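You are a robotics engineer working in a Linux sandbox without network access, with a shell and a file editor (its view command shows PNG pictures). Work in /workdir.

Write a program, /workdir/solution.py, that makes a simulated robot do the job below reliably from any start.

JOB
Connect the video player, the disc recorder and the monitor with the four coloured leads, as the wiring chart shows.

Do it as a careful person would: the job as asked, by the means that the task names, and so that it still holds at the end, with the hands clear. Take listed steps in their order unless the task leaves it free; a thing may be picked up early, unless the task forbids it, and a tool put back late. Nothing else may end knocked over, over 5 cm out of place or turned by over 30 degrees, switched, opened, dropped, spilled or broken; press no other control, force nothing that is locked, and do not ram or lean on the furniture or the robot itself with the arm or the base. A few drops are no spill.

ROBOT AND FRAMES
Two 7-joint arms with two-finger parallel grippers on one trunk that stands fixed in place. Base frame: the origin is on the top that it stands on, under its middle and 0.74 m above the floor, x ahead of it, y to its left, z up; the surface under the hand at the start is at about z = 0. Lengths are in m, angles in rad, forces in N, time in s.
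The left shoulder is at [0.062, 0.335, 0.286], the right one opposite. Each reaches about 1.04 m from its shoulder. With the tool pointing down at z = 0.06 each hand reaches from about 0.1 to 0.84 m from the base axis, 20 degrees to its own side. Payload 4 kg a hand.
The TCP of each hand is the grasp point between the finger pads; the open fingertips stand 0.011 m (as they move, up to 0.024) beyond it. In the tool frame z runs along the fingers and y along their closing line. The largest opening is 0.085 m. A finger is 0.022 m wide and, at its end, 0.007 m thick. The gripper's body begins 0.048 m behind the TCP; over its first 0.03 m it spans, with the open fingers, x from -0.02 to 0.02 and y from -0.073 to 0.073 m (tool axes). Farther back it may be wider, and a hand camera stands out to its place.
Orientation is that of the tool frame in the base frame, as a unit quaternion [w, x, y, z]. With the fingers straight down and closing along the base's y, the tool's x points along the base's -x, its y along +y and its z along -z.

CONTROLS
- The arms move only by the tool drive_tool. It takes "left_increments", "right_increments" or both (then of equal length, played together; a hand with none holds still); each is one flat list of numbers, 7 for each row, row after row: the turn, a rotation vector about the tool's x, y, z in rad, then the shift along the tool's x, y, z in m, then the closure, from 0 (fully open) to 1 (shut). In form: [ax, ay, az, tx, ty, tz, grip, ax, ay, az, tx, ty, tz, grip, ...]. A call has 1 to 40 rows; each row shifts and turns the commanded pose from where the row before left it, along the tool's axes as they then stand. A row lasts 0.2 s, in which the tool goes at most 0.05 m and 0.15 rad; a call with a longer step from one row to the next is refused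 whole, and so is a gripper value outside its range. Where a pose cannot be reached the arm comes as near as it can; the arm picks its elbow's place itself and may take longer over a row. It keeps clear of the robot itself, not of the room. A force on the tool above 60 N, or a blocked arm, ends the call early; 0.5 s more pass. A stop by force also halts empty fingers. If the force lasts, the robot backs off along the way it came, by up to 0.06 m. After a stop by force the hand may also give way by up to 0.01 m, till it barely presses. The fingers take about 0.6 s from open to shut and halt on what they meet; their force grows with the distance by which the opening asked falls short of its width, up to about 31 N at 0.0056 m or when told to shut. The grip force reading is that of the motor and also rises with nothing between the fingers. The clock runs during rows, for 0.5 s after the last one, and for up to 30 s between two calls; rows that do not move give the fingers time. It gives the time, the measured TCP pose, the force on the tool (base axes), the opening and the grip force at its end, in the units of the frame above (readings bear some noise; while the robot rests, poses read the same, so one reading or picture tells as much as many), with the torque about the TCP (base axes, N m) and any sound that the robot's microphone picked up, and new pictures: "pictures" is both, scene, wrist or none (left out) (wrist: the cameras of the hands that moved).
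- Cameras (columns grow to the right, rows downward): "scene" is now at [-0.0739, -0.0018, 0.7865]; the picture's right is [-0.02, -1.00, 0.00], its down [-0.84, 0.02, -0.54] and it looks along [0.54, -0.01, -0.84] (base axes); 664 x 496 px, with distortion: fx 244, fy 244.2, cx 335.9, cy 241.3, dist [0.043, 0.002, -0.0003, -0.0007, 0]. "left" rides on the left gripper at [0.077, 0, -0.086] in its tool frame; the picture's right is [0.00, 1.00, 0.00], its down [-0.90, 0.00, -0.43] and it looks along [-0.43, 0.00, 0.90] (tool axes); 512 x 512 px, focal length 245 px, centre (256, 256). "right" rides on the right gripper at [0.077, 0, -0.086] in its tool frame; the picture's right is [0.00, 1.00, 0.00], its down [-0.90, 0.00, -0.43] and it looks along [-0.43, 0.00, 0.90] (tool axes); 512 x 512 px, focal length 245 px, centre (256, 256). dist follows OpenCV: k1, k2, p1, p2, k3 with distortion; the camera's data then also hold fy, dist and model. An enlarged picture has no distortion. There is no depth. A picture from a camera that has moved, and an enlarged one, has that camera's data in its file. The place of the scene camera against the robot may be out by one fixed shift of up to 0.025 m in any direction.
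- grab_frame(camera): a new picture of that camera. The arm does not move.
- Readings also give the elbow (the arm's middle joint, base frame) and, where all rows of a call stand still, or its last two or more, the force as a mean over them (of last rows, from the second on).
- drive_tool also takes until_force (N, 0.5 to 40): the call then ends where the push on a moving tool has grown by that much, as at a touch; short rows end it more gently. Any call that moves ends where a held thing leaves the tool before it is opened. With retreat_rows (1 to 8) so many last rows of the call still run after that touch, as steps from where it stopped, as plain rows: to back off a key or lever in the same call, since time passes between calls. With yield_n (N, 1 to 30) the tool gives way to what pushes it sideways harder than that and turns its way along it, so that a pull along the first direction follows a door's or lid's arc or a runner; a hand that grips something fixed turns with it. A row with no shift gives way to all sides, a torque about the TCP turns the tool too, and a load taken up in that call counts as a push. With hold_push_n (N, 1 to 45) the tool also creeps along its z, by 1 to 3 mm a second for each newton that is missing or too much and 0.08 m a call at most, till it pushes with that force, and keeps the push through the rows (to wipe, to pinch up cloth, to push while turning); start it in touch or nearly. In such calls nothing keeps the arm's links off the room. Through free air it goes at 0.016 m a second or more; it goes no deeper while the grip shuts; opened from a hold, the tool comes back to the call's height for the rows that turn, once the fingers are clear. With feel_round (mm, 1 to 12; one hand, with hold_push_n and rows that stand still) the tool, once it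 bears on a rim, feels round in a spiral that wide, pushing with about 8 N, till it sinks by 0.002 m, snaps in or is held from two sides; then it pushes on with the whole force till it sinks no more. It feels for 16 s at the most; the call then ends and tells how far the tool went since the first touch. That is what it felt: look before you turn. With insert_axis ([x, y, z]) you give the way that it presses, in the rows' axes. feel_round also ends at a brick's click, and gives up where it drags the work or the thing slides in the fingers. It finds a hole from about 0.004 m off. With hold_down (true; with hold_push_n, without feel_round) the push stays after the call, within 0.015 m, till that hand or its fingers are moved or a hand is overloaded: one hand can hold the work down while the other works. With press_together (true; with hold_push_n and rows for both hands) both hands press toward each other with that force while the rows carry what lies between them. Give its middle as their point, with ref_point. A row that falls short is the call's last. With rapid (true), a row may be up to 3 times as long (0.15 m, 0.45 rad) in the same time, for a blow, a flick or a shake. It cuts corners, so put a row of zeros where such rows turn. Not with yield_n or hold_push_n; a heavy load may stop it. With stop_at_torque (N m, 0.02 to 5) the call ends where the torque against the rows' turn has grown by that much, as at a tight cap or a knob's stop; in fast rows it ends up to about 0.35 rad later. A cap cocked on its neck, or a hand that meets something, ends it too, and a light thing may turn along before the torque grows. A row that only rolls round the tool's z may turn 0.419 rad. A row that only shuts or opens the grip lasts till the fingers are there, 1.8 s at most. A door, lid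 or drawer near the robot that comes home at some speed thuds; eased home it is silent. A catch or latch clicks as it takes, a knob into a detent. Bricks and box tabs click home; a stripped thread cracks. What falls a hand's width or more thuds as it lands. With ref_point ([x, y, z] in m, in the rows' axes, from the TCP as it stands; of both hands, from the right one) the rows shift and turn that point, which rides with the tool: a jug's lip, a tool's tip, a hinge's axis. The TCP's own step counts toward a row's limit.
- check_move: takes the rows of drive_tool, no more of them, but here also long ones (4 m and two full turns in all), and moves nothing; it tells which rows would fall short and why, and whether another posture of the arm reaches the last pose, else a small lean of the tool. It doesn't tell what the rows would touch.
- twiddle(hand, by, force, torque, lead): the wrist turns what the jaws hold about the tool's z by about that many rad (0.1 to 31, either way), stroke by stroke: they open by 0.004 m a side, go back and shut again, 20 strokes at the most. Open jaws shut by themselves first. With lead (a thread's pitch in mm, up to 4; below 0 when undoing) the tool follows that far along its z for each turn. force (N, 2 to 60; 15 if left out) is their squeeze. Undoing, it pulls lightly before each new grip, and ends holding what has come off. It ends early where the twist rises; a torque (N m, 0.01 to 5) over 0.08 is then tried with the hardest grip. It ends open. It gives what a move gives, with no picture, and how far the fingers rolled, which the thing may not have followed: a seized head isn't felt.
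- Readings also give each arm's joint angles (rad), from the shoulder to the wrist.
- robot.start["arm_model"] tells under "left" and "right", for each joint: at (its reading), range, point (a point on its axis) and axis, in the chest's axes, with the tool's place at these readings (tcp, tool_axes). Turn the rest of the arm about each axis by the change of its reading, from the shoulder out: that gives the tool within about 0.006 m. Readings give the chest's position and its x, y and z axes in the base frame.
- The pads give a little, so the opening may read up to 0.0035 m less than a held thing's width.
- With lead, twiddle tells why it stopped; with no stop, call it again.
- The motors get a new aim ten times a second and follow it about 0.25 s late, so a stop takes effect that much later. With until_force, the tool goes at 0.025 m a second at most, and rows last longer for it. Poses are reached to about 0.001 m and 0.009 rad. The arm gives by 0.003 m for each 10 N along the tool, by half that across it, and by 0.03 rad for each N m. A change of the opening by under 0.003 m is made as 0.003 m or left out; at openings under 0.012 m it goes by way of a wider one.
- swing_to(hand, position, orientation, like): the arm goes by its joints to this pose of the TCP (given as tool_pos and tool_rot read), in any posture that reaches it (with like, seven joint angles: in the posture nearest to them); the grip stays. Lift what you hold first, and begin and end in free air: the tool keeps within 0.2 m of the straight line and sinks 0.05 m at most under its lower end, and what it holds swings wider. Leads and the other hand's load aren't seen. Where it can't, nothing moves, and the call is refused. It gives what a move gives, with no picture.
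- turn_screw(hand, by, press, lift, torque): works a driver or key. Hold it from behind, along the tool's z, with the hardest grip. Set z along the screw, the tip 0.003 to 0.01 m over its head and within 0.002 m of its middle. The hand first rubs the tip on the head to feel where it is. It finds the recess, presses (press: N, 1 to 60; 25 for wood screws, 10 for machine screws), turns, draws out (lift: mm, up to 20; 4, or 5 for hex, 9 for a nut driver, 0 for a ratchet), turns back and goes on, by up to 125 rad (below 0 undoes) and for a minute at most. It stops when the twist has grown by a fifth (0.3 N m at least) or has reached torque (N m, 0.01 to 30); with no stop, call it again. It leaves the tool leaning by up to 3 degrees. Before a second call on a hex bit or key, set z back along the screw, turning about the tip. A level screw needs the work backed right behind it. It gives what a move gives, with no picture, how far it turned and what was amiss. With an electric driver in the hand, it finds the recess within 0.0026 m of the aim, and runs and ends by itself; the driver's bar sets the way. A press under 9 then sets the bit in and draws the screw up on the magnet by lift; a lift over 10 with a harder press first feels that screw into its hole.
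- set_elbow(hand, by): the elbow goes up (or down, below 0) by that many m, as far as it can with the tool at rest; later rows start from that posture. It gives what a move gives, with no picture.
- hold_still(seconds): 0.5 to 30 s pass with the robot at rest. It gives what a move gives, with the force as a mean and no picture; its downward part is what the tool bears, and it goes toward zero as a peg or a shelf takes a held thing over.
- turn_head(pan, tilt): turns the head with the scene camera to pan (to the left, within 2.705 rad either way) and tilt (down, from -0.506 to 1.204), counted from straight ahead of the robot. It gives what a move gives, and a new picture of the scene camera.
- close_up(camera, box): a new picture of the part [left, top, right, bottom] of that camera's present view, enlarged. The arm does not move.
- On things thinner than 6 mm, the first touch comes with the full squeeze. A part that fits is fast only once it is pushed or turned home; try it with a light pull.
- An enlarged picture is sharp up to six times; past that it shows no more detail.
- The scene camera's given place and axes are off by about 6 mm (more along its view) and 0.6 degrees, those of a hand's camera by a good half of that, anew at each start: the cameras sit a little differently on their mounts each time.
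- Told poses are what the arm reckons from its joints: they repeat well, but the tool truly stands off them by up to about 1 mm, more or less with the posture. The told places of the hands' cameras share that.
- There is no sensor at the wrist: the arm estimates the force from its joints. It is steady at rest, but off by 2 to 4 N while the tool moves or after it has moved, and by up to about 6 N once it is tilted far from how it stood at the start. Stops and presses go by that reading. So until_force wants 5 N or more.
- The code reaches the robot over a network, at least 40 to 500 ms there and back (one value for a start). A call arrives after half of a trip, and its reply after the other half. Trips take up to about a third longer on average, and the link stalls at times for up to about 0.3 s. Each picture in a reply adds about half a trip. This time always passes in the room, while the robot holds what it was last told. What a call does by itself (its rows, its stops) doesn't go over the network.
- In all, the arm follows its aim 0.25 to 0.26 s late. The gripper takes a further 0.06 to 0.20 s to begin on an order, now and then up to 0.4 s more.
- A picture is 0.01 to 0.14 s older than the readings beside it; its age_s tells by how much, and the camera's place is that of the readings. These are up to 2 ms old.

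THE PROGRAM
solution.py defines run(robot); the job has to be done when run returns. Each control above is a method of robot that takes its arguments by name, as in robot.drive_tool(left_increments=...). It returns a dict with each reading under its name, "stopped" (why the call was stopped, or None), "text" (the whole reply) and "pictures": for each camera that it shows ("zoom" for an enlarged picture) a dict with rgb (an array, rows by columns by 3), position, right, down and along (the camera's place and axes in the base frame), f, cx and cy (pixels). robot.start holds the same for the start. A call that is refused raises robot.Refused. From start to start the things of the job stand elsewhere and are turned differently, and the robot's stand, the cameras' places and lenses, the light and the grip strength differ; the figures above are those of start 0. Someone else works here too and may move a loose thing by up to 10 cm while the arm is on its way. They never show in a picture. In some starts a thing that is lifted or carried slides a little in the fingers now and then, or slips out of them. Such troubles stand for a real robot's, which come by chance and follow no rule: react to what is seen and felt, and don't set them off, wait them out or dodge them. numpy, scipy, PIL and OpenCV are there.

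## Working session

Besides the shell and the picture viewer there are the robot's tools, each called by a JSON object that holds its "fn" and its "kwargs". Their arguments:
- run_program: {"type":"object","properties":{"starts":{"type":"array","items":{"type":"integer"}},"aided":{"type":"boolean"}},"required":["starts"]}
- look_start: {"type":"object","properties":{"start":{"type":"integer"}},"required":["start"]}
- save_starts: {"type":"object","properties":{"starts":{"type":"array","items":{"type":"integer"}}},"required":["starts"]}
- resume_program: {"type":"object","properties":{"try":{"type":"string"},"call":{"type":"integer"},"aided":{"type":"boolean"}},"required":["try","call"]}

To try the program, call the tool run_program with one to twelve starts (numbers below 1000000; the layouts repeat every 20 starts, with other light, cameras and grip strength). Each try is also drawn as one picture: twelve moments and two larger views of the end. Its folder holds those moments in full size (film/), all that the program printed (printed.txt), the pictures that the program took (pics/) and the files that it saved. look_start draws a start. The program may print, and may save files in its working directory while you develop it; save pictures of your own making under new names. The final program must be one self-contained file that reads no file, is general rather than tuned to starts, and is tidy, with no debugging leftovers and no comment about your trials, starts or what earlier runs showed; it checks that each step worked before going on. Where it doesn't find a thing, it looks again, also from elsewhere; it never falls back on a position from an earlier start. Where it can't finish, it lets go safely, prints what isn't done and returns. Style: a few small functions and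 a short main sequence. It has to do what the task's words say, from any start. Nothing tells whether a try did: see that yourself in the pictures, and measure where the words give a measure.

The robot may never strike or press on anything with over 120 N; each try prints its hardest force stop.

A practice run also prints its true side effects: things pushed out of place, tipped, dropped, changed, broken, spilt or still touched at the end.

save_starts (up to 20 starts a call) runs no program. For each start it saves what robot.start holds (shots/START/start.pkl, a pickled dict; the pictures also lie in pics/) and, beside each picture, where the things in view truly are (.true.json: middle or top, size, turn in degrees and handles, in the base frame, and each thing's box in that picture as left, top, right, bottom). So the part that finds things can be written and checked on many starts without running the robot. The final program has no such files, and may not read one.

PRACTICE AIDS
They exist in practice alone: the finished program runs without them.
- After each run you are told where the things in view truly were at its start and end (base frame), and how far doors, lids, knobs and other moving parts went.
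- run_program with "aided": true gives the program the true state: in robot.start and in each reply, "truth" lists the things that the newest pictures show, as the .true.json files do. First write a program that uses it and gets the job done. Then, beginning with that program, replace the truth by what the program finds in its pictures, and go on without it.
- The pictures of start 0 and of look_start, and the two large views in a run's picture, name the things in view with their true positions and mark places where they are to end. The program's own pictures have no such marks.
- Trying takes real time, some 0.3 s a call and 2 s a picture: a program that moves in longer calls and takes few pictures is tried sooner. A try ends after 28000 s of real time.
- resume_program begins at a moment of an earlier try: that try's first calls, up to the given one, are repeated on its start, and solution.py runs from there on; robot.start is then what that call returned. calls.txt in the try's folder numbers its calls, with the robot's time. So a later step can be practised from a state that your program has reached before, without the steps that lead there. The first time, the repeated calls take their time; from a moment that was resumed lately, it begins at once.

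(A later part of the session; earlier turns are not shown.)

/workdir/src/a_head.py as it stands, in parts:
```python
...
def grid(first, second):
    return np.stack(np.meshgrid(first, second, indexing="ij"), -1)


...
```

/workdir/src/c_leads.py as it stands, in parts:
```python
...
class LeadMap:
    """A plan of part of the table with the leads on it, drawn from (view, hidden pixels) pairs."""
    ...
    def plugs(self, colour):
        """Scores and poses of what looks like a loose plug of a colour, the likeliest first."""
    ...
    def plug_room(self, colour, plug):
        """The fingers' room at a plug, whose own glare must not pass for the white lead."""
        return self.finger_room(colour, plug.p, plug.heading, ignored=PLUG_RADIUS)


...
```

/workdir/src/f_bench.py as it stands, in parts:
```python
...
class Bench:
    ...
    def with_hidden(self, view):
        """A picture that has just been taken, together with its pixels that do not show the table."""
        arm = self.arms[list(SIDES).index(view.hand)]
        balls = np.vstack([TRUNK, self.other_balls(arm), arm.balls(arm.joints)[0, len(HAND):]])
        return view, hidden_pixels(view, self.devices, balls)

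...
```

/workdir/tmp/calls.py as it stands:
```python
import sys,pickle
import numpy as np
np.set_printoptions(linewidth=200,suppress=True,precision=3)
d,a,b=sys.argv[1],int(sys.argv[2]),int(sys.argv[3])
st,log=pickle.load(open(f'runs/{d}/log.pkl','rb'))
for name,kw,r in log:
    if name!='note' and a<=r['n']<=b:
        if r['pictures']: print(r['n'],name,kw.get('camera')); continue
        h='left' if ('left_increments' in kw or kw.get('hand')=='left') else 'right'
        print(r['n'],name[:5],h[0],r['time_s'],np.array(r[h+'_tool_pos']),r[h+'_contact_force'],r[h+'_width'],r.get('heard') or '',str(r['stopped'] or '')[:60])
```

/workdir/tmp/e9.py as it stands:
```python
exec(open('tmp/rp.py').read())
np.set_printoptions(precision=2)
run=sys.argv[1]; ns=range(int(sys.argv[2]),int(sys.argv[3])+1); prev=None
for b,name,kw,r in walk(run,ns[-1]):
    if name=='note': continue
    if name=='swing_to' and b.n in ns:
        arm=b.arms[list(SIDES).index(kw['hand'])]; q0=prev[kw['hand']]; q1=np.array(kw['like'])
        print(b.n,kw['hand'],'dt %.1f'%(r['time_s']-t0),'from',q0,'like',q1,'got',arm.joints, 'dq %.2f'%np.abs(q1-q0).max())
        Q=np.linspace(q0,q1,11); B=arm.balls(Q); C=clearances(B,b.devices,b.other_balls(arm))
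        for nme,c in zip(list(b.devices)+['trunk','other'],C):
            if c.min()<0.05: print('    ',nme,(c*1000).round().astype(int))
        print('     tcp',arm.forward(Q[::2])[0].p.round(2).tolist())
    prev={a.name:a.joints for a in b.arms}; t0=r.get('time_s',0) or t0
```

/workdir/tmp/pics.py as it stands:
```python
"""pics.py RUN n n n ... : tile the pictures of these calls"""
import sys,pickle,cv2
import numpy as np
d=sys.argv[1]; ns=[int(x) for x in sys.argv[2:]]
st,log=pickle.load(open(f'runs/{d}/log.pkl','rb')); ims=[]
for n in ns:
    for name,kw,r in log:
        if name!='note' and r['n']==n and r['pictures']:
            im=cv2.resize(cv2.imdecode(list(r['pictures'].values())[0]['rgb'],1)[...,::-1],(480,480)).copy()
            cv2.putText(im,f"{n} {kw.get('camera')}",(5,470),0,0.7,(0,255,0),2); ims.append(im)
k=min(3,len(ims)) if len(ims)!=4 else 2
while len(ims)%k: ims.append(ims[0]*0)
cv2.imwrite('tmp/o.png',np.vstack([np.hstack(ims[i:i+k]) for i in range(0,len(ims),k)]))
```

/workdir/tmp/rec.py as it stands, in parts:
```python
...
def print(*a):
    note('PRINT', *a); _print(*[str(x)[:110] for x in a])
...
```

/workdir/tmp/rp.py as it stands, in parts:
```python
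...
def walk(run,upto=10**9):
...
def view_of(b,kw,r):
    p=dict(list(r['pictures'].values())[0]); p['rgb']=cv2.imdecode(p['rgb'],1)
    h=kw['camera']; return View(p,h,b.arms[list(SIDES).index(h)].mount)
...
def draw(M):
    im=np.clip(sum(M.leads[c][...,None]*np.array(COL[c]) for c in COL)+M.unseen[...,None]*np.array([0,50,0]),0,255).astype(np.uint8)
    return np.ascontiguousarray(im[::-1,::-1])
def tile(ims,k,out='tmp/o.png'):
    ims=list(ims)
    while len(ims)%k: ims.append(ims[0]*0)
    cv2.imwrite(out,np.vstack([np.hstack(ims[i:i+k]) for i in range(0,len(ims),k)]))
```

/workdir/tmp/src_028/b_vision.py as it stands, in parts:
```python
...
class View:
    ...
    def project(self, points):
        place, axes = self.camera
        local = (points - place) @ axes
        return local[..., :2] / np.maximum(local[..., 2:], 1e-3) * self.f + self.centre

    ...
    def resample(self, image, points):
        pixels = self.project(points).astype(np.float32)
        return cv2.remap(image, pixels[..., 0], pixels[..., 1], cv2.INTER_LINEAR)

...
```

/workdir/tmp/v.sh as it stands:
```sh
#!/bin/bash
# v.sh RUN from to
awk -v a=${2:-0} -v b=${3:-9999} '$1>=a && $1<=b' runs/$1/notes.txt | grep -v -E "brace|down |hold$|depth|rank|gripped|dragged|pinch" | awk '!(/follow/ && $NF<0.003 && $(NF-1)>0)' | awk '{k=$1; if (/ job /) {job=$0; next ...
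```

View /workdir/runs/029_start93/film.png

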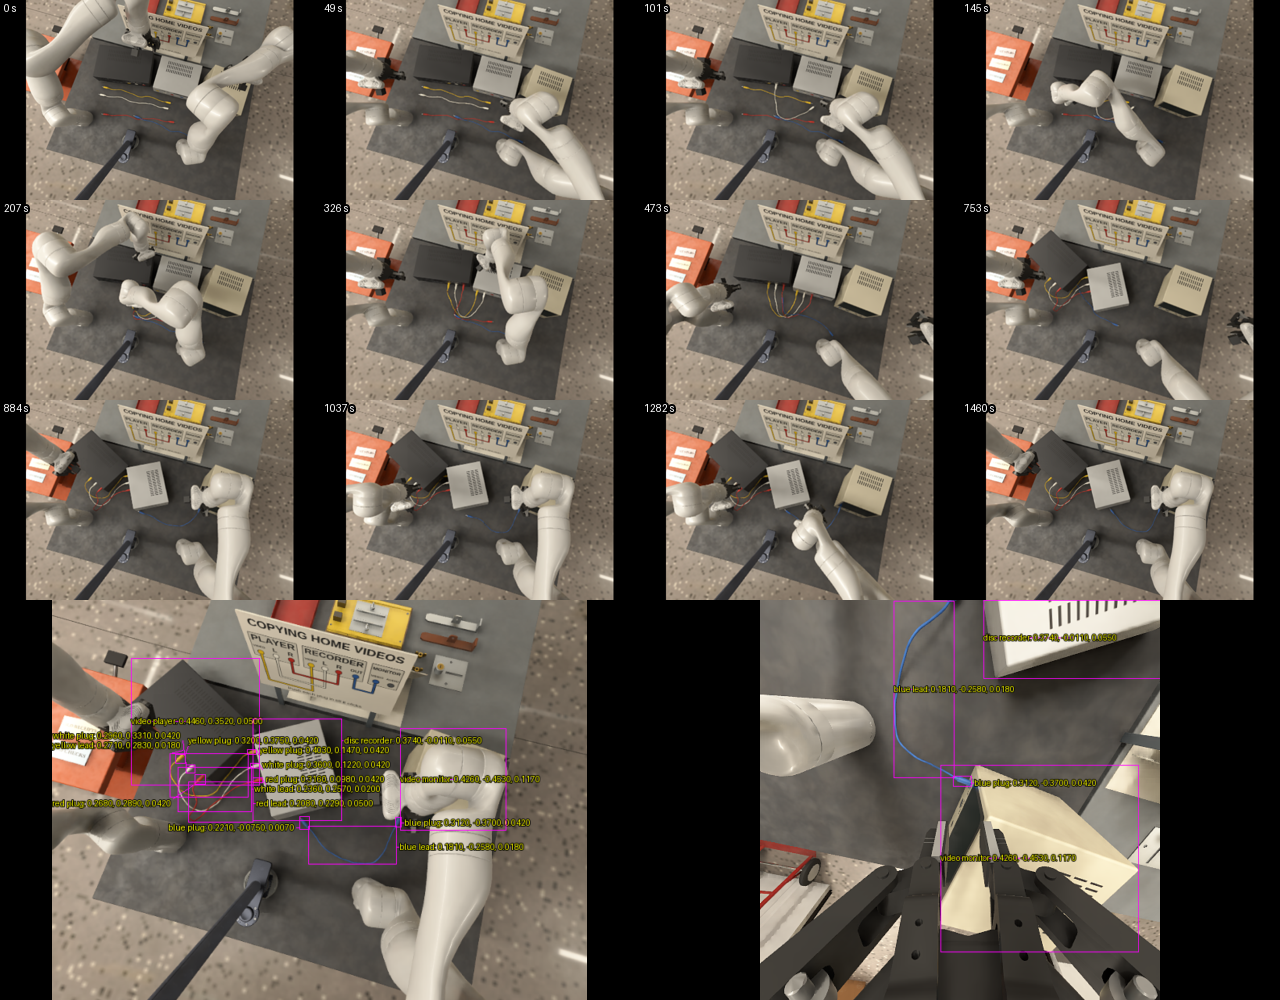

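```bash
cd /workdir && python tmp/calls.py 029_start93 249 275; awk '$1>=250 && $1<=272' runs/029_start93/notes.txt | cut -c1-200; python tmp/e9.py 029_start93 258 272; python tmp/pics.py 029_start93 252 256 259 260 274 275
```

```text
249 grab_frame left
250 grab_frame right
251 swing l 495.1 [0.272 0.003 0.107] [-1.5, 0.9, 0.9] 0.0216  
252 close_up left
253 drive l 496.8 [0.273 0.004 0.047] [-1.2, -0.7, 0.1] 0.0216  
254 drive l 498.0 [0.273 0.003 0.027] [-1.5, -0.1, 0.6] 0.0216  
255 drive l 499.0 [0.273 0.004 0.027] [-1.4, -0.1, 0.9] 0.012  
256 close_up left
257 drive l 500.5 [0.273 0.004 0.107] [-0.5, -0.4, -1.6] 0.012  
258 swing r 503.3 [ 0.247 -0.581  0.434] [0.3, 1.1, 0.0] 0.022  
259 swing l 505.3 [ 0.289 -0.185  0.095] [5.3, 25.6, -8.5] 0.012  
260 close_up left
261 swing r 510.5 [ 0.333 -0.417  0.372] [1.6, 0.3, -0.9] 0.022  
262 swing r 513.5 [ 0.488 -0.24   0.182] [1.5, -0.6, 0.3] 0.022  
263 drive r 514.9 [ 0.488 -0.241  0.139] [1.0, 0.8, -0.2] 0.0  
264 drive r 517.5 [ 0.488 -0.241  0.133] [-5.5, -2.5, 25.1] 0.0  
265 drive l 518.8 [ 0.299 -0.191  0.081] [1.1, 10.5, -3.1] 0.012  stopped in row 4 (left hand): the arm was blocked; the comma
266 drive r 520.0 [ 0.488 -0.241  0.193] [0.8, -0.4, -0.4] 0.022  
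267 swing l 522.0 [ 0.271 -0.093  0.101] [-1.8, -1.5, -0.3] 0.012  
268 swing l 523.2 [0.272 0.003 0.107] [-2.1, -1.9, -1.2] 0.012  
269 drive l 525.0 [0.272 0.003 0.03 ] [-1.4, 0.7, 1.0] 0.012  
270 drive l 526.4 [0.272 0.003 0.03 ] [-1.3, 0.6, 1.1] 0.0216  
271 drive l 527.8 [ 0.263 -0.002  0.11 ] [-1.6, 0.2, -0.6] 0.0216  
272 swing l 530.7 [0.232 0.214 0.275] [1.0, -15.6, -30.4] 0.0224  
273 swing r 533.4 [ 0.232 -0.214  0.286] [0.4, -0.1, 0.4] 0.022  
274 grab_frame left
275 grab_frame right
 250 t=489.1 follow recorder 1 0.0017
 250 t=489.1 follow monitor 2 0.0012
 250 t=489.1 rank bm:1.4 br:0.0
 250 t=489.1 job blue recorder left -2.346 0.200 -0.250 [0.279 0.0058] 23 0.500
 252 t=495.1 hover [0.280 0.0072] 23 0.0136
 254 t=498.0 down [0.0003 -0.0008 0.0001] [-0.300 0.600 0.500]
 255 t=499.0 gripped 0.0120
 255 t=499.0 hold
 264 t=517.5 brace [0.488 -0.240 0.133] [-0.0001 -0.0004 0.0002] [-5.500 -2.500 25] None
 265 t=518.8    [drive_tool] stopped in row 4 (left hand): the arm was blocked; the commanded pose is now the measured one | heard None
 271 t=527.8 PRINT Setback: the way to the recorder's blue socket is blocked
258 right dt 2.8 from [ 1.14 -0.48  0.48  2.05  0.23  1.38  2.22] like [ 0.83 -0.35  1.28  1.48  0.34  1.76  2.74] got [ 0.85 -0.37  1.27  1.48  0.36  1.77  2.71] dq 0.80
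     tcp [[0.25, -0.27, 0.34], [0.29, -0.32, 0.36], [0.31, -0.38, 0.38], [0.31, -0.45, 0.4], [0.29, -0.52, 0.42], [0.25, -0.58, 0.43]]
259 left dt 2.0 from [1.29 0.47 0.21 2.02 0.16 0.65 1.5 ] like [ 1.22  0.71 -0.04  1.55  0.24  0.6   1.69] got [ 1.21  0.72 -0.03  1.57  0.26  0.71  1.67] dq 0.47
     recorder [72 55 43 40 40 40 39 41 40 46 58]
     tcp [[0.27, 0.0, 0.11], [0.28, -0.04, 0.11], [0.29, -0.09, 0.11], [0.29, -0.14, 0.11], [0.29, -0.19, 0.11], [0.29, -0.24, 0.11]]
261 right dt 5.2 from [ 0.85 -0.37  1.27  1.48  0.36  1.77  2.71] like [ 0.61 -0.13  0.81  1.73  0.09  1.5   1.98] got [ 0.6  -0.13  0.81  1.73  0.09  1.5   1.98] dq 0.73
     tcp [[0.25, -0.58, 0.43], [0.27, -0.55, 0.43], [0.29, -0.52, 0.42], [0.31, -0.48, 0.41], [0.32, -0.45, 0.39], [0.33, -0.42, 0.37]]
262 right dt 3.0 from [ 0.6  -0.13  0.81  1.73  0.09  1.5   1.98] like [ 0.31  0.43  0.15  1.73 -0.08  0.98  1.21] got [ 0.32  0.43  0.16  1.73 -0.08  0.98  1.21] dq 0.77
     monitor [114 105  93  78  61  43  33  29  19  12   8]
     recorder [183 161 140 120 101  84  69  55  44  33  22]
     tcp [[0.33, -0.42, 0.37], [0.38, -0.39, 0.35], [0.42, -0.35, 0.32], [0.45, -0.32, 0.28], [0.47, -0.28, 0.23], [0.49, -0.24, 0.18]]
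267 left dt 2.0 from [ 1.18  0.75 -0.05  1.57  0.28  0.67  1.67] like [1.29 0.58 0.1  1.82 0.2  0.66 1.56] got [1.28 0.58 0.08 1.83 0.21 0.65 1.54] dq 0.25
     recorder [10 13 18 21 25 28 32 34 38 41 46]
     tcp [[0.3, -0.19, 0.08], [0.29, -0.17, 0.08], [0.29, -0.15, 0.09], [0.28, -0.13, 0.09], [0.28, -0.11, 0.1], [0.27, -0.09, 0.1]]
268 left dt 1.2 from [1.28 0.58 0.08 1.83 0.21 0.65 1.54] like [1.3  0.48 0.2  2.02 0.18 0.65 1.48] got [1.31 0.48 0.22 2.01 0.16 0.66 1.5 ] dq 0.19
     recorder [47 45 44 44 44 46 49 54 60 66 73]
     tcp [[0.27, -0.09, 0.1], [0.27, -0.07, 0.1], [0.27, -0.05, 0.1], [0.27, -0.04, 0.1], [0.27, -0.02, 0.11], [0.27, 0.0, 0.11]]
272 left dt 2.9 from [1.35 0.47 0.22 2.02 0.17 0.66 1.46] like [ 1.12 -0.34 -0.01  2.26  0.39  1.17  1.35] got [ 1.12 -0.31  0.01  2.28  0.38  1.14  1.35] dq 0.81
     tcp [[0.26, -0.0, 0.11], [0.26, 0.03, 0.16], [0.25, 0.07, 0.2], [0.24, 0.12, 0.23], [0.24, 0.16, 0.26], [0.23, 0.21, 0.29]]
```

View /workdir/tmp/o.png

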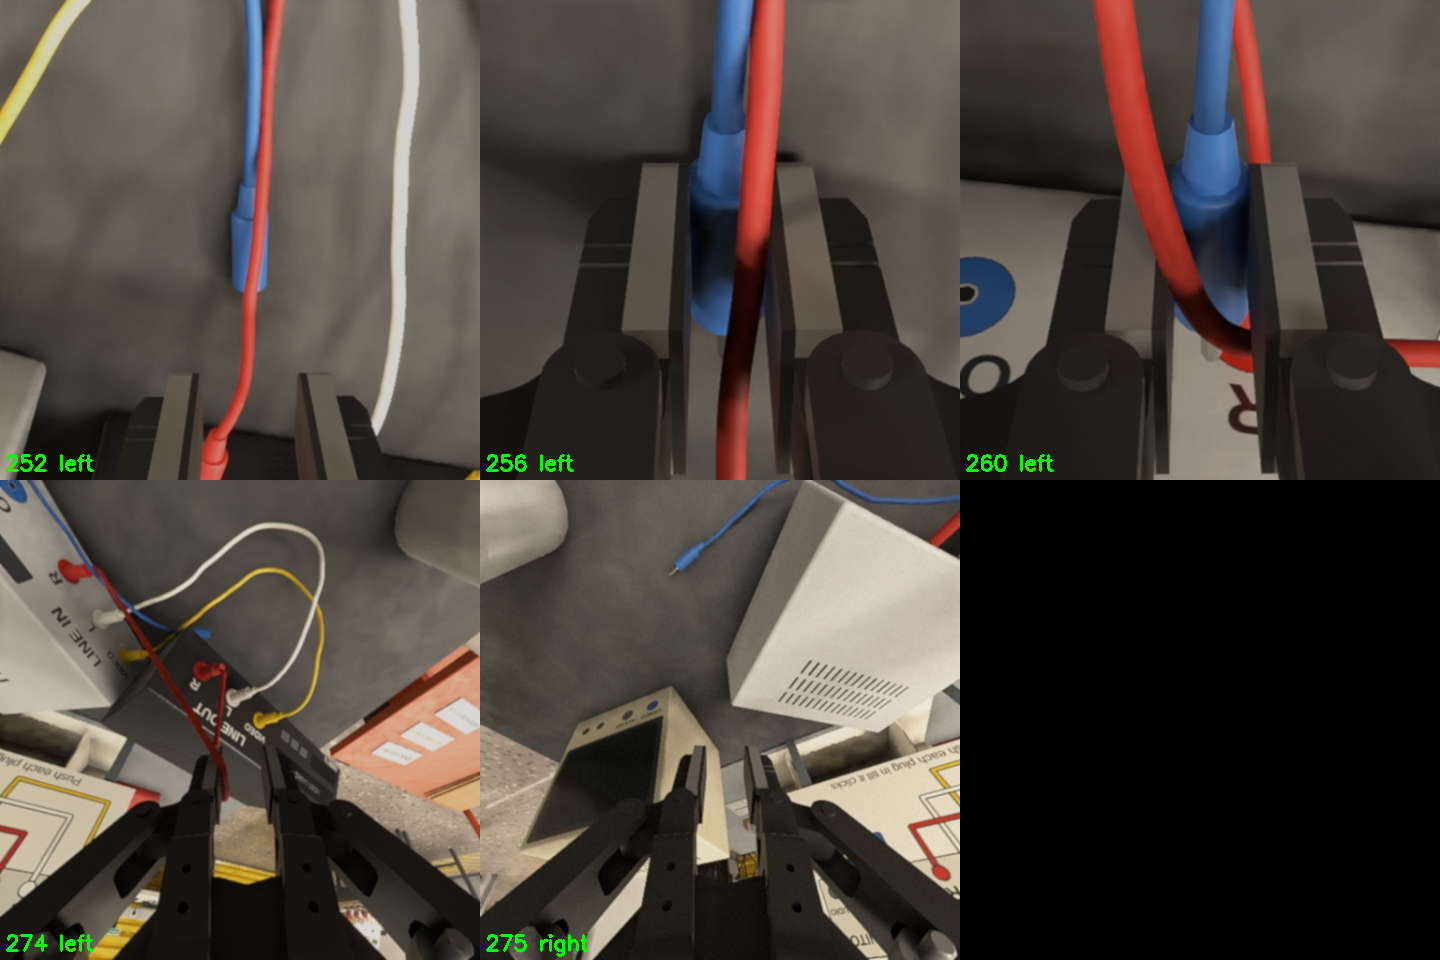

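```bash
cd /workdir && python tmp/calls.py 029_start93 226 240; awk '$1>=225 && $1<=238' runs/029_start93/notes.txt | cut -c1-200
```

```text
226 swing r 445.9 [ 0.247 -0.58   0.434] [0.1, 0.0, 0.5] 0.022  
227 swing l 450.9 [ 0.239 -0.292  0.473] [-0.5, 1.4, -1.3] 0.0216  
228 swing l 455.5 [ 0.166 -0.347  0.106] [0.0, 0.4, 0.6] 0.0216  
229 close_up left
230 drive l 457.3 [ 0.171 -0.342  0.045] [-1.4, -0.7, 0.3] 0.0248  
231 drive l 458.4 [ 0.17  -0.343  0.027] [0.8, 0.5, 3.2] 0.0248  
232 drive l 459.6 [ 0.171 -0.344  0.028] [1.5, -0.1, 3.8] 0.0104  
233 drive l 460.6 [ 0.17  -0.343  0.03 ] [-0.3, 0.4, 0.6] 0.0028  stopped in row 2 (left hand): the force on the tool changed 
234 drive l 461.4 [ 0.17  -0.343  0.03 ] [-0.8, 0.8, -0.3] 0.0028  
235 drive l 462.2 [ 0.171 -0.344  0.03 ] [-1.5, 1.4, 2.0] 0.0028  
236 drive l 463.2 [ 0.171 -0.344  0.029] [-1.7, 1.1, 1.2] 0.0216  
237 drive l 464.6 [ 0.183 -0.332  0.106] [-0.3, 1.1, -1.8] 0.0216  
238 swing l 469.0 [ 0.217 -0.263  0.258] [-0.2, 1.9, 0.9] 0.0216  
239 swing l 473.5 [0.232 0.214 0.286] [-1.7, 0.0, -1.2] 0.0216  
240 swing r 478.0 [ 0.232 -0.214  0.286] [0.0, -0.5, 0.1] 0.022  
 225 t=437.0 follow recorder 1 0.0017
 225 t=437.0 follow monitor 2 0.0012
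 225 t=437.0 rank bm:0.7 br:3.0
 225 t=437.0 job blue monitor left 2.606 0.330 -0.700 [0.220 -0.332] -95 0.900
 225 t=437.0 job blue monitor left 2.274 0.330 -0.700 [0.220 -0.302] -95 0.900
 225 t=437.0 drag blue left 1.207 plug [0.154 -0.360] -119 at [0.160 -0.353] -135 0.350 [0.0600 0.0300] 0.700
 229 t=455.5 pinch [0.0040 0.0040 0.0000] 0.0236 0.0000
 231 t=458.4 down [-0.0006 -0.0002 0.0006] [2.200 1.200 2.900]
 232 t=459.6 gripped 0.0104
 233 t=460.6    [drive_tool] stopped in row 2 (left hand): the force on the tool changed by as much as was asked; the commanded pose now lies on the row's line, as far along as th | heard None
 237 t=464.6 PRINT Setback: the blue lead is caught on something
```

```bash
cd /workdir && for r in 75 60 69 73; do echo "== $r"; tmp/v.sh 029_start$r 0 999 140 | grep -B3 -A2 -E "Setback" | grep -v "^--" | grep -v follow | cut -c1-130; done
```

```text
== 75
  99 t=204.1 job yellow player left -2.609 0.200 0.250 [0.404 0.180] 57 0.500
 101 t=210.4 hover [0.397 0.178] 59 0.0500
 114 t=234.4 standoff 0.0375 [-0.0047 0.0017 -0.0000]
 121 t=246.4 PRINT Setback: the player's yellow socket is not before the plug
 224 t=470.2 push snap [0.0129 -0.0008 0.0004] [-9.560 0.890 -0.630]
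 234 t=490.4 job yellow player left -2.961 0.200 0.0000 [0.411 0.181] 34 0.400
 236 t=496.5 PRINT Setback: the yellow plug is not where it was
 264 t=558.9 push snap [0.0140 0.0000 0.0006] [-9.920 -0.980 0.0700]
 273 t=576.2 drag yellow left -1.086 plug [0.413 0.182] 34 at [0.381 0.161] 30 0.150 [-0.0600 0.0000] 0.0000
 286 t=602.6 job yellow player left -3.129 0.200 0.0000 [0.387 0.184] 5.730 0.100
 288 t=609.1 PRINT Setback: the yellow plug is not where it was
 301 t=636.3 drag yellow left -1.059 plug [0.387 0.184] 5.730 at [0.352 0.180] 15 0.150 [-0.0300 -0.0300] 0.0000
 314 t=663.7 job yellow player right -1.812 0.200 0.0000 [0.342 0.181] 11 0.200
== 60
 228 t=466.3 push snap [0.0161 0.0000 0.0006] [-12 1.600 1.270]
 236 t=478.9 job yellow recorder right -1.640 0.200 0.0000 [0.310 -0.142] -96 1.000
 238 t=486.4 hover [0.308 -0.143] -98 -0.0048
 238 t=486.4 PRINT Setback: there is no room for the fingers at the yellow plug
 250 t=505.7 drag yellow left -1.623 plug [0.310 -0.141] -96 at [0.394 0.174] 60 0.150 [0.0000 0.0600] 0.0000
 263 t=530.8 job yellow recorder right -1.566 0.200 0.0000 [0.318 -0.103] -102 1.000
 265 t=538.2 hover [0.316 -0.104] -102 -0.0090
 265 t=538.2 PRINT Setback: there is no room for the fingers at the yellow plug
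 277 t=557.5 drag yellow left -1.228 plug [0.317 -0.105] -102 at [0.335 0.0979] 90 0.150 [-0.0300 0.0600] 0.0000
 290 t=584.8 job yellow recorder right -1.230 0.200 0.0000 [0.323 -0.0641] -108 1.100
 292 t=592.9 hover [0.321 -0.0659] -109 -0.0038
 292 t=592.9 PRINT Setback: there is no room for the fingers at the yellow plug
 304 t=612.3 drag yellow right -0.925 plug [0.323 -0.0641] -108 at [0.312 0.110] -60 0.150 [0.0000 0.0900] 0.0000
 319 t=648.6 job yellow recorder right -0.792 0.200 0.0000 [0.329 0.0079] -114 1.300
 321 t=657.4 hover [0.329 0.0085] -111 -0.0075
 321 t=657.4 PRINT Setback: there is no room for the fingers at the yellow plug
 333 t=677.4 drag yellow right -0.381 plug [0.330 0.0094] -108 at [0.324 0.141] -60 0.150 [-0.0900 0.120] 0.0000
== 69
  22 t= 50.0 survey 6 24 0.179 {monitor:[0.402 -0.243 -0.136] recorder:[0.415 0.0184 -0.0230] player:[0.423 0.369 0.0019]} [[0.001
  24 t= 50.0 drag yellow right 0.535 plug [0.383 0.412] 86 at [0.382 0.408] 45 0.350 [-0.0300 -0.0600] -0.700
  33 t= 81.3 PRINT Setback: the right hand does not hold what it should
  45 t=105.9 job yellow recorder right -1.597 0.200 0.0000 [0.341 -0.0123] -85 0.800
  47 t=113.8 hover [0.341 -0.0148] -89 0.0315
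 209 t=446.2 push snap [0.0191 -0.0005 -0.0004] [-12 1.160 0.320]
 218 t=459.2 drag yellow left 1.302 plug [0.401 0.418] 46 at [0.404 0.417] 0.0000 0.150 [-0.0300 -0.0600] 0.0000
 224 t=482.1    [drive_tool] stopped in row 6 (left hand): the force on the tool changed by as much as was asked; the commanded po
 228 t=487.4 PRINT Setback: the yellow lead is caught on something
 240 t=507.2 job blue recorder left -1.012 0.450 0.0000 [0.219 0.197] 109 0.900
 242 t=517.1 hover [0.220 0.200] 107 -0.0030
 242 t=517.1 PRINT Setback: there is no room for the fingers at the blue plug
 303 t=655.5 push snap [0.0152 0.0010 0.0011] [-13 -2.330 1.070]
 312 t=669.9 job blue recorder left -1.233 0.200 0.0000 [0.241 0.0834] 97 1.200
 314 t=679.3 hover [0.243 0.0865] 96 -0.0103
 314 t=679.3 PRINT Setback: there is no room for the fingers at the blue plug
 326 t=699.6 drag blue right -0.261 plug [0.241 0.0819] 97 at [0.231 0.0050] -120 0.150 [-0.0600 -0.0900] 0.0000
== 73
 246 t=544.6 push snap [0.0186 -0.0011 0.0009] [-13 5.160 1.560]
 256 t=564.2 job blue recorder left -2.312 0.200 -0.250 [0.230 -0.0312] 23 0.400
 258 t=570.5 hover [0.230 -0.0311] 29 -0.0085
 258 t=570.5 PRINT Setback: there is no room for the fingers at the blue plug
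 270 t=590.8 drag blue left -0.0362 plug [0.230 -0.0312] 23 at [0.188 -0.160] 105 0.150 [0.0300 -0.0900] 0.0000
 286 t=633.5 job blue recorder left -2.309 0.200 -0.250 [0.231 -0.0687] 23 0.300
 288 t=640.4 hover [0.230 -0.0710] 24 -0.0065
 288 t=640.4 PRINT Setback: there is no room for the fingers at the blue plug
 300 t=660.8 drag blue left -0.146 plug [0.231 -0.0687] 23 at [0.169 -0.141] -90 0.150 [-0.0600 -0.0600] 0.0000
```

```bash
cd /workdir && python tmp/pics.py 029_start75 101 105 108 114 236 288; cp tmp/o.png tmp/o1.png; python tmp/pics.py 029_start60 238 265 292 321 248 331; python - <<'E'
import cv2,numpy as np
a,b=cv2.imread('/workdir/tmp/o1.png'),cv2.imread('/workdir/tmp/o.png')
cv2.imwrite('/workdir/tmp/o.png',cv2.resize(np.vstack([a,b]),None,fx=0.7,fy=0.7,interpolation=cv2.INTER_AREA))
E
```

```text
Traceback (most recent call last):
  File "<stdin>", line 3, in <module>
ValueError: all the input array dimensions except for the concatenation axis must match exactly, but along dimension 1, the array at index 0 has size 1440 and the array at index 1 has size 960
```

View /workdir/tmp/o.png

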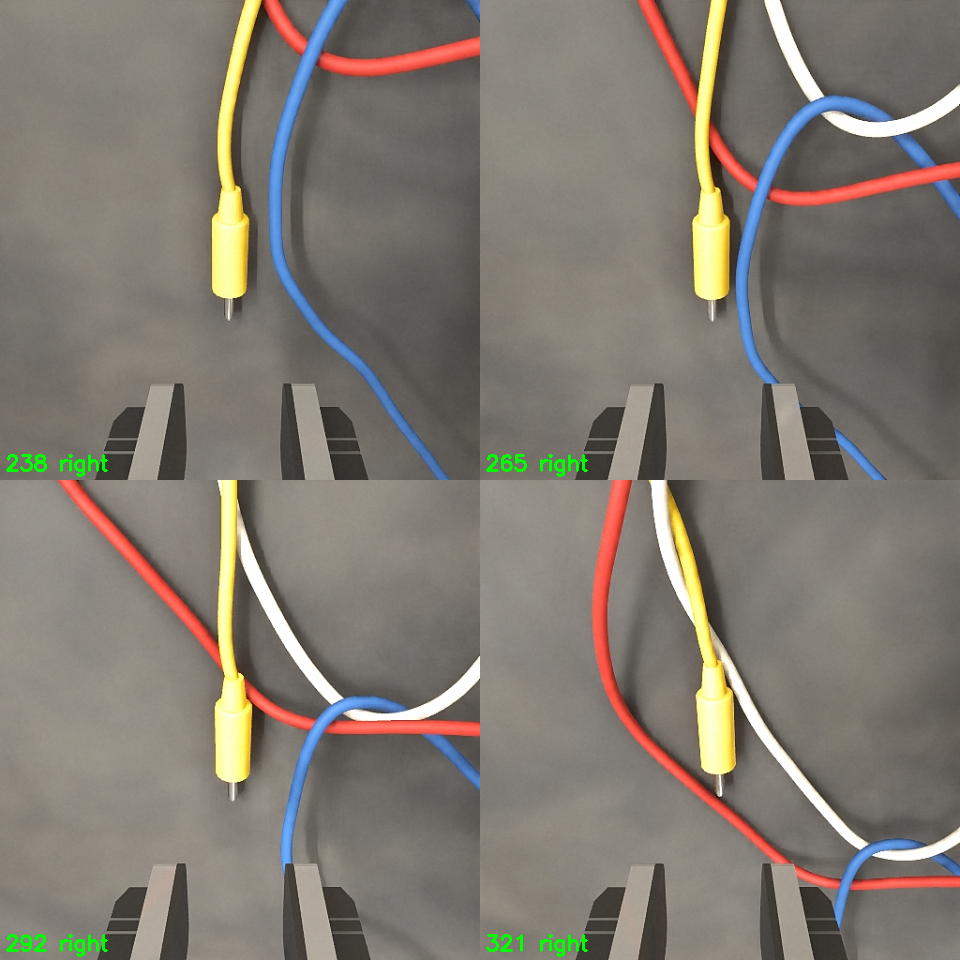

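```bash
cd /workdir && python tmp/calls.py 029_start75 101 121;  python - <<'E'
import cv2
a=cv2.imread('/workdir/tmp/o1.png'); cv2.imwrite('/workdir/tmp/o.png',cv2.resize(a,None,fx=0.8,fy=0.8,interpolation=cv2.INTER_AREA))
E
```

```text
101 close_up left
102 drive l 212.5 [0.394 0.172 0.046] [-1.5, -0.3, 1.7] 0.022  
103 drive l 213.9 [0.393 0.172 0.026] [-1.3, -0.5, 2.5] 0.022  
104 drive l 215.5 [0.393 0.173 0.026] [-1.2, -0.3, 1.4] 0.0119  
105 close_up left
106 drive l 217.7 [0.393 0.172 0.107] [-0.6, -1.4, -0.2] 0.0119  
107 swing l 220.2 [0.385 0.133 0.111] [-1.2, -0.2, -0.1] 0.0119  
108 close_up left
109 swing r 225.6 [ 0.486 -0.048  0.304] [2.8, -0.9, -2.0] 0.0216  
110 swing r 228.1 [0.588 0.117 0.175] [0.9, -1.1, -1.5] 0.0216  
111 drive r 229.7 [0.587 0.116 0.131] [2.5, 0.7, -0.2] 0.0  
112 drive r 232.5 [0.587 0.117 0.124] [-8.6, -7.8, 25.8] 0.0  
113 drive l 234.4 [0.416 0.131 0.062] [-0.8, -0.1, 0.8] 0.0119  
114 close_up left
115 drive l 236.2 [0.386 0.133 0.062] [-0.7, -0.1, 0.6] 0.0119  
116 drive l 237.6 [0.385 0.133 0.112] [-1.3, 0.2, -0.6] 0.0119  
117 drive r 239.0 [0.588 0.117 0.164] [1.3, -1.6, -2.8] 0.022  
118 swing l 241.3 [0.399 0.173 0.106] [-3.6, -0.4, 1.0] 0.0119  
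119 drive l 243.3 [0.399 0.173 0.03 ] [-2.9, -0.3, 1.0] 0.0119  
120 drive l 244.8 [0.399 0.173 0.03 ] [-3.5, -0.2, 0.5] 0.0223  
121 drive l 246.4 [0.394 0.164 0.11 ] [-0.4, 0.6, -0.8] 0.0223  
```

View /workdir/tmp/o.png

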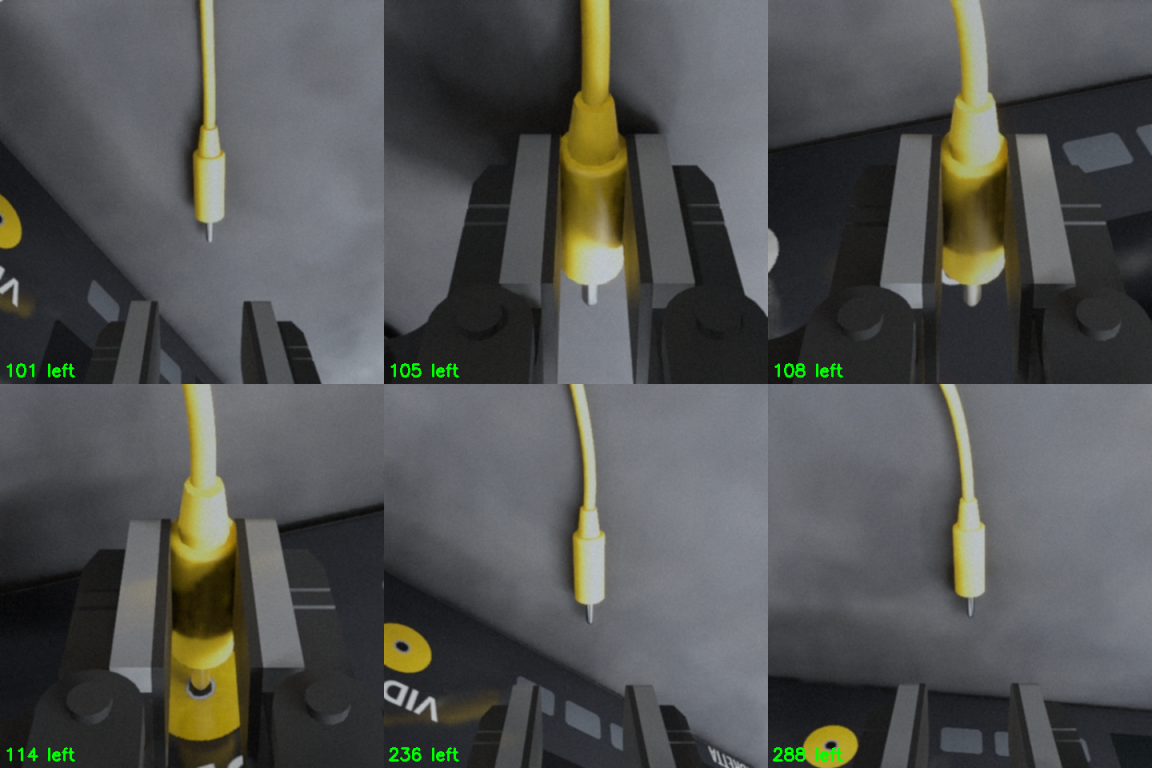

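```bash
cd /workdir && cat > tmp/e14.py <<'E'
exec(open('tmp/rp.py').read())
ims=[]
for run,ns in (('029_start75',(101,236,288)),('029_start93',(252,))):
    for b,name,kw,r in walk(run,ns[-1]):
        if name=='note' and kw['args'][0]=='job': place=np.append(kw['args'][7],0.006); col=kw['args'][1]
        if name=='close_up' and b.n in ns:
            v=view_of(b,kw,r); M=LeadMap([b.with_hidden(v)],place,(0.07,0.07),0.0005)
            print(run,b.n,[(round(s,2),p.p[:2].round(3).tolist(),round(M.plug_room(col,p),4)) for s,p in M.plugs(col)])
            cells=M.corner+grid(*[np.arange(0,0.14,0.0005)]*2); rgb=v.resample(v.rgb,np.insert(cells,2,0.006,-1))
            ims.append(np.vstack([rgb.astype(np.uint8)[::-1,::-1,::-1],draw(M)]))
            if col=='yellow':
                c=v.project(place).astype(int); print(v.rgb[c[1],c[0]-24:c[0]+25:4].astype(int).tolist())
tile(ims,4)
E
python tmp/e14.py
```

```text
029_start75 101 [(np.float32(1.06), [0.396, 0.175], np.float64(-0.006))]
[[100, 97, 99], [90, 88, 89], [71, 71, 68], [59, 54, 53], [44, 40, 36], [71, 55, 23], [144, 118, 20], [197, 177, 59], [192, 192, 102], [195, 196, 140], [191, 195, 163], [198, 200, 186], [192, 197, 190]]
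029_start75 236 []
[[90, 87, 89], [78, 74, 74], [67, 66, 60], [54, 49, 43], [58, 51, 19], [170, 142, 30], [199, 182, 63], [199, 199, 117], [198, 200, 156], [200, 202, 175], [200, 202, 190], [200, 202, 195], [198, 199, 194]]
029_start75 288 []
[[54, 54, 52], [41, 39, 36], [39, 32, 27], [100, 80, 30], [181, 153, 35], [196, 178, 60], [195, 191, 93], [197, 199, 132], [200, 200, 159], [196, 198, 170], [196, 201, 180], [193, 195, 181], [198, 200, 181]]
029_start93 252 [(np.float32(1.4), [0.282, 0.008], np.float64(0.0136))]
```

View /workdir/tmp/o.png

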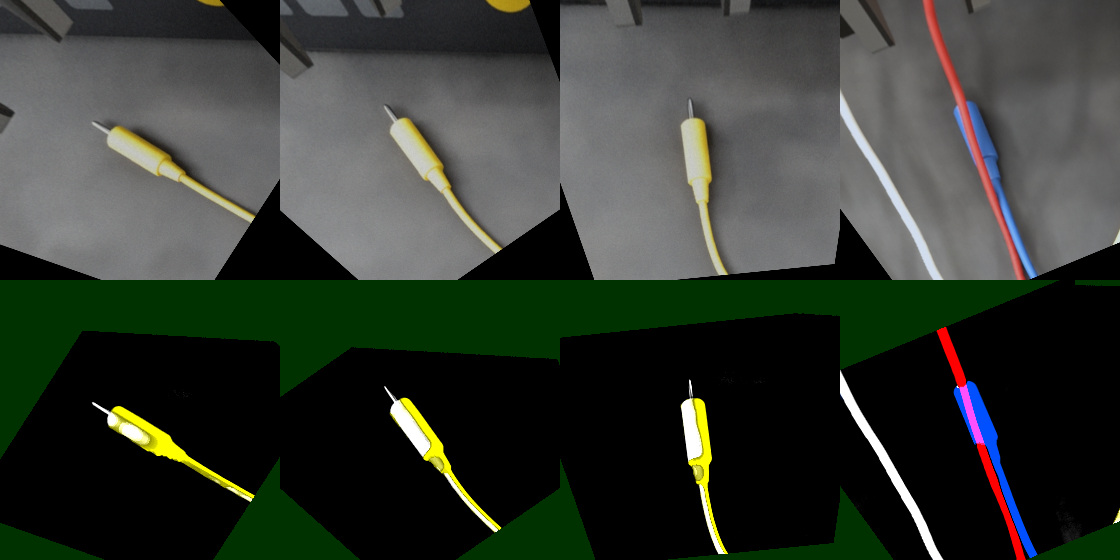

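```bash
cd /workdir && cat > tmp/e15.py <<'E'
exec(open('tmp/rp.py').read())
for run in sorted(os.listdir('runs')):
    if not run.startswith(('028','029')): continue
    T={'left':[],'right':[]}
    for b,name,kw,r in walk(run,110):
        if name=='grab_frame':
            p=list(r['pictures'].values())[0]; rgb=cv2.imdecode(p['rgb'],1); v=view_of(b,kw,r)
            T[kw['camera']].append((np.percentile(v.rgb.min(-1),99.8),np.percentile(v.rgb.max(-1),99.8)))
    print(run[4:],*[f"{h[0]} min-ch first {t[0][0]:.0f} max {max(x[0] for x in t):.0f} med {np.median([x[0] for x in t]):.0f} | max-ch first {t[0][1]:.0f} max {max(x[1] for x in t):.0f}  " for h,t in T.items()])
E
python tmp/e15.py
```

```text
start31 l min-ch first 245 max 255 med 250 | max-ch first 255 max 255   r min-ch first 255 max 255 med 255 | max-ch first 255 max 255  
start34 l min-ch first 255 max 255 med 255 | max-ch first 255 max 255   r min-ch first 255 max 255 med 255 | max-ch first 255 max 255  
start36 l min-ch first 254 max 255 med 248 | max-ch first 255 max 255   r min-ch first 255 max 255 med 255 | max-ch first 255 max 255  
start37 l min-ch first 237 max 255 med 238 | max-ch first 246 max 255   r min-ch first 215 max 252 med 221 | max-ch first 228 max 255  
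start38 l min-ch first 255 max 255 med 255 | max-ch first 255 max 255   r min-ch first 210 max 243 med 220 | max-ch first 225 max 255  
start39 l min-ch first 240 max 255 med 251 | max-ch first 253 max 255   r min-ch first 255 max 255 med 255 | max-ch first 255 max 255  
start40 l min-ch first 243 max 255 med 243 | max-ch first 255 max 255   r min-ch first 236 max 255 med 241 | max-ch first 245 max 255  
start45 l min-ch first 255 max 255 med 255 | max-ch first 255 max 255   r min-ch first 231 max 255 med 248 | max-ch first 239 max 255  
start49 l min-ch first 241 max 255 med 246 | max-ch first 251 max 255   r min-ch first 235 max 255 med 255 | max-ch first 246 max 255  
start50 l min-ch first 255 max 255 med 255 | max-ch first 255 max 255   r min-ch first 240 max 255 med 252 | max-ch first 255 max 255  
start53 l min-ch first 255 max 255 med 255 | max-ch first 255 max 255   r min-ch first 255 max 255 med 255 | max-ch first 255 max 255  
start55 l min-ch first 246 max 255 med 255 | max-ch first 255 max 255   r min-ch first 255 max 255 med 250 | max-ch first 255 max 255  
start113 l min-ch first 245 max 245 med 230 | max-ch first 255 max 255   r min-ch first 253 max 255 med 255 | max-ch first 255 max 255  
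start41 l min-ch first 255 max 255 med 255 | max-ch first 255 max 255   r min-ch first 255 max 255 med 255 | max-ch first 255 max 255  
start42 l min-ch first 255 max 255 med 255 | max-ch first 255 max 255   r min-ch first 190 max 245 med 225 | max-ch first 200 max 254  
start54 l min-ch first 249 max 255 med 253 | max-ch first 255 max 255   r min-ch first 255 max 255 med 255 | max-ch first 255 max 255  
start58 l min-ch first 255 max 255 med 255 | max-ch first 255 max 255   r min-ch first 229 max 255 med 247 | max-ch first 238 max 255  
start60 l min-ch first 242 max 244 med 230 | max-ch first 255 max 255   r min-ch first 255 max 255 med 255 | max-ch first 255 max 255  
start65 l min-ch first 255 max 255 med 255 | max-ch first 255 max 255   r min-ch first 244 max 255 med 252 | max-ch first 251 max 255  
start69 l min-ch first 221 max 255 med 237 | max-ch first 229 max 255   r min-ch first 215 max 255 med 218 | max-ch first 231 max 255  
start70 l min-ch first 255 max 255 med 253 | max-ch first 255 max 255   r min-ch first 250 max 255 med 255 | max-ch first 255 max 255  
start73 l min-ch first 251 max 255 med 249 | max-ch first 255 max 255   r min-ch first 213 max 255 med 254 | max-ch first 222 max 255  
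start75 l min-ch first 205 max 216 med 202 | max-ch first 210 max 222   r min-ch first 255 max 255 med 255 | max-ch first 255 max 255  
start93 l min-ch first 232 max 243 med 226 | max-ch first 255 max 255   r min-ch first 204 max 250 med 237 | max-ch first 213 max 255  
```

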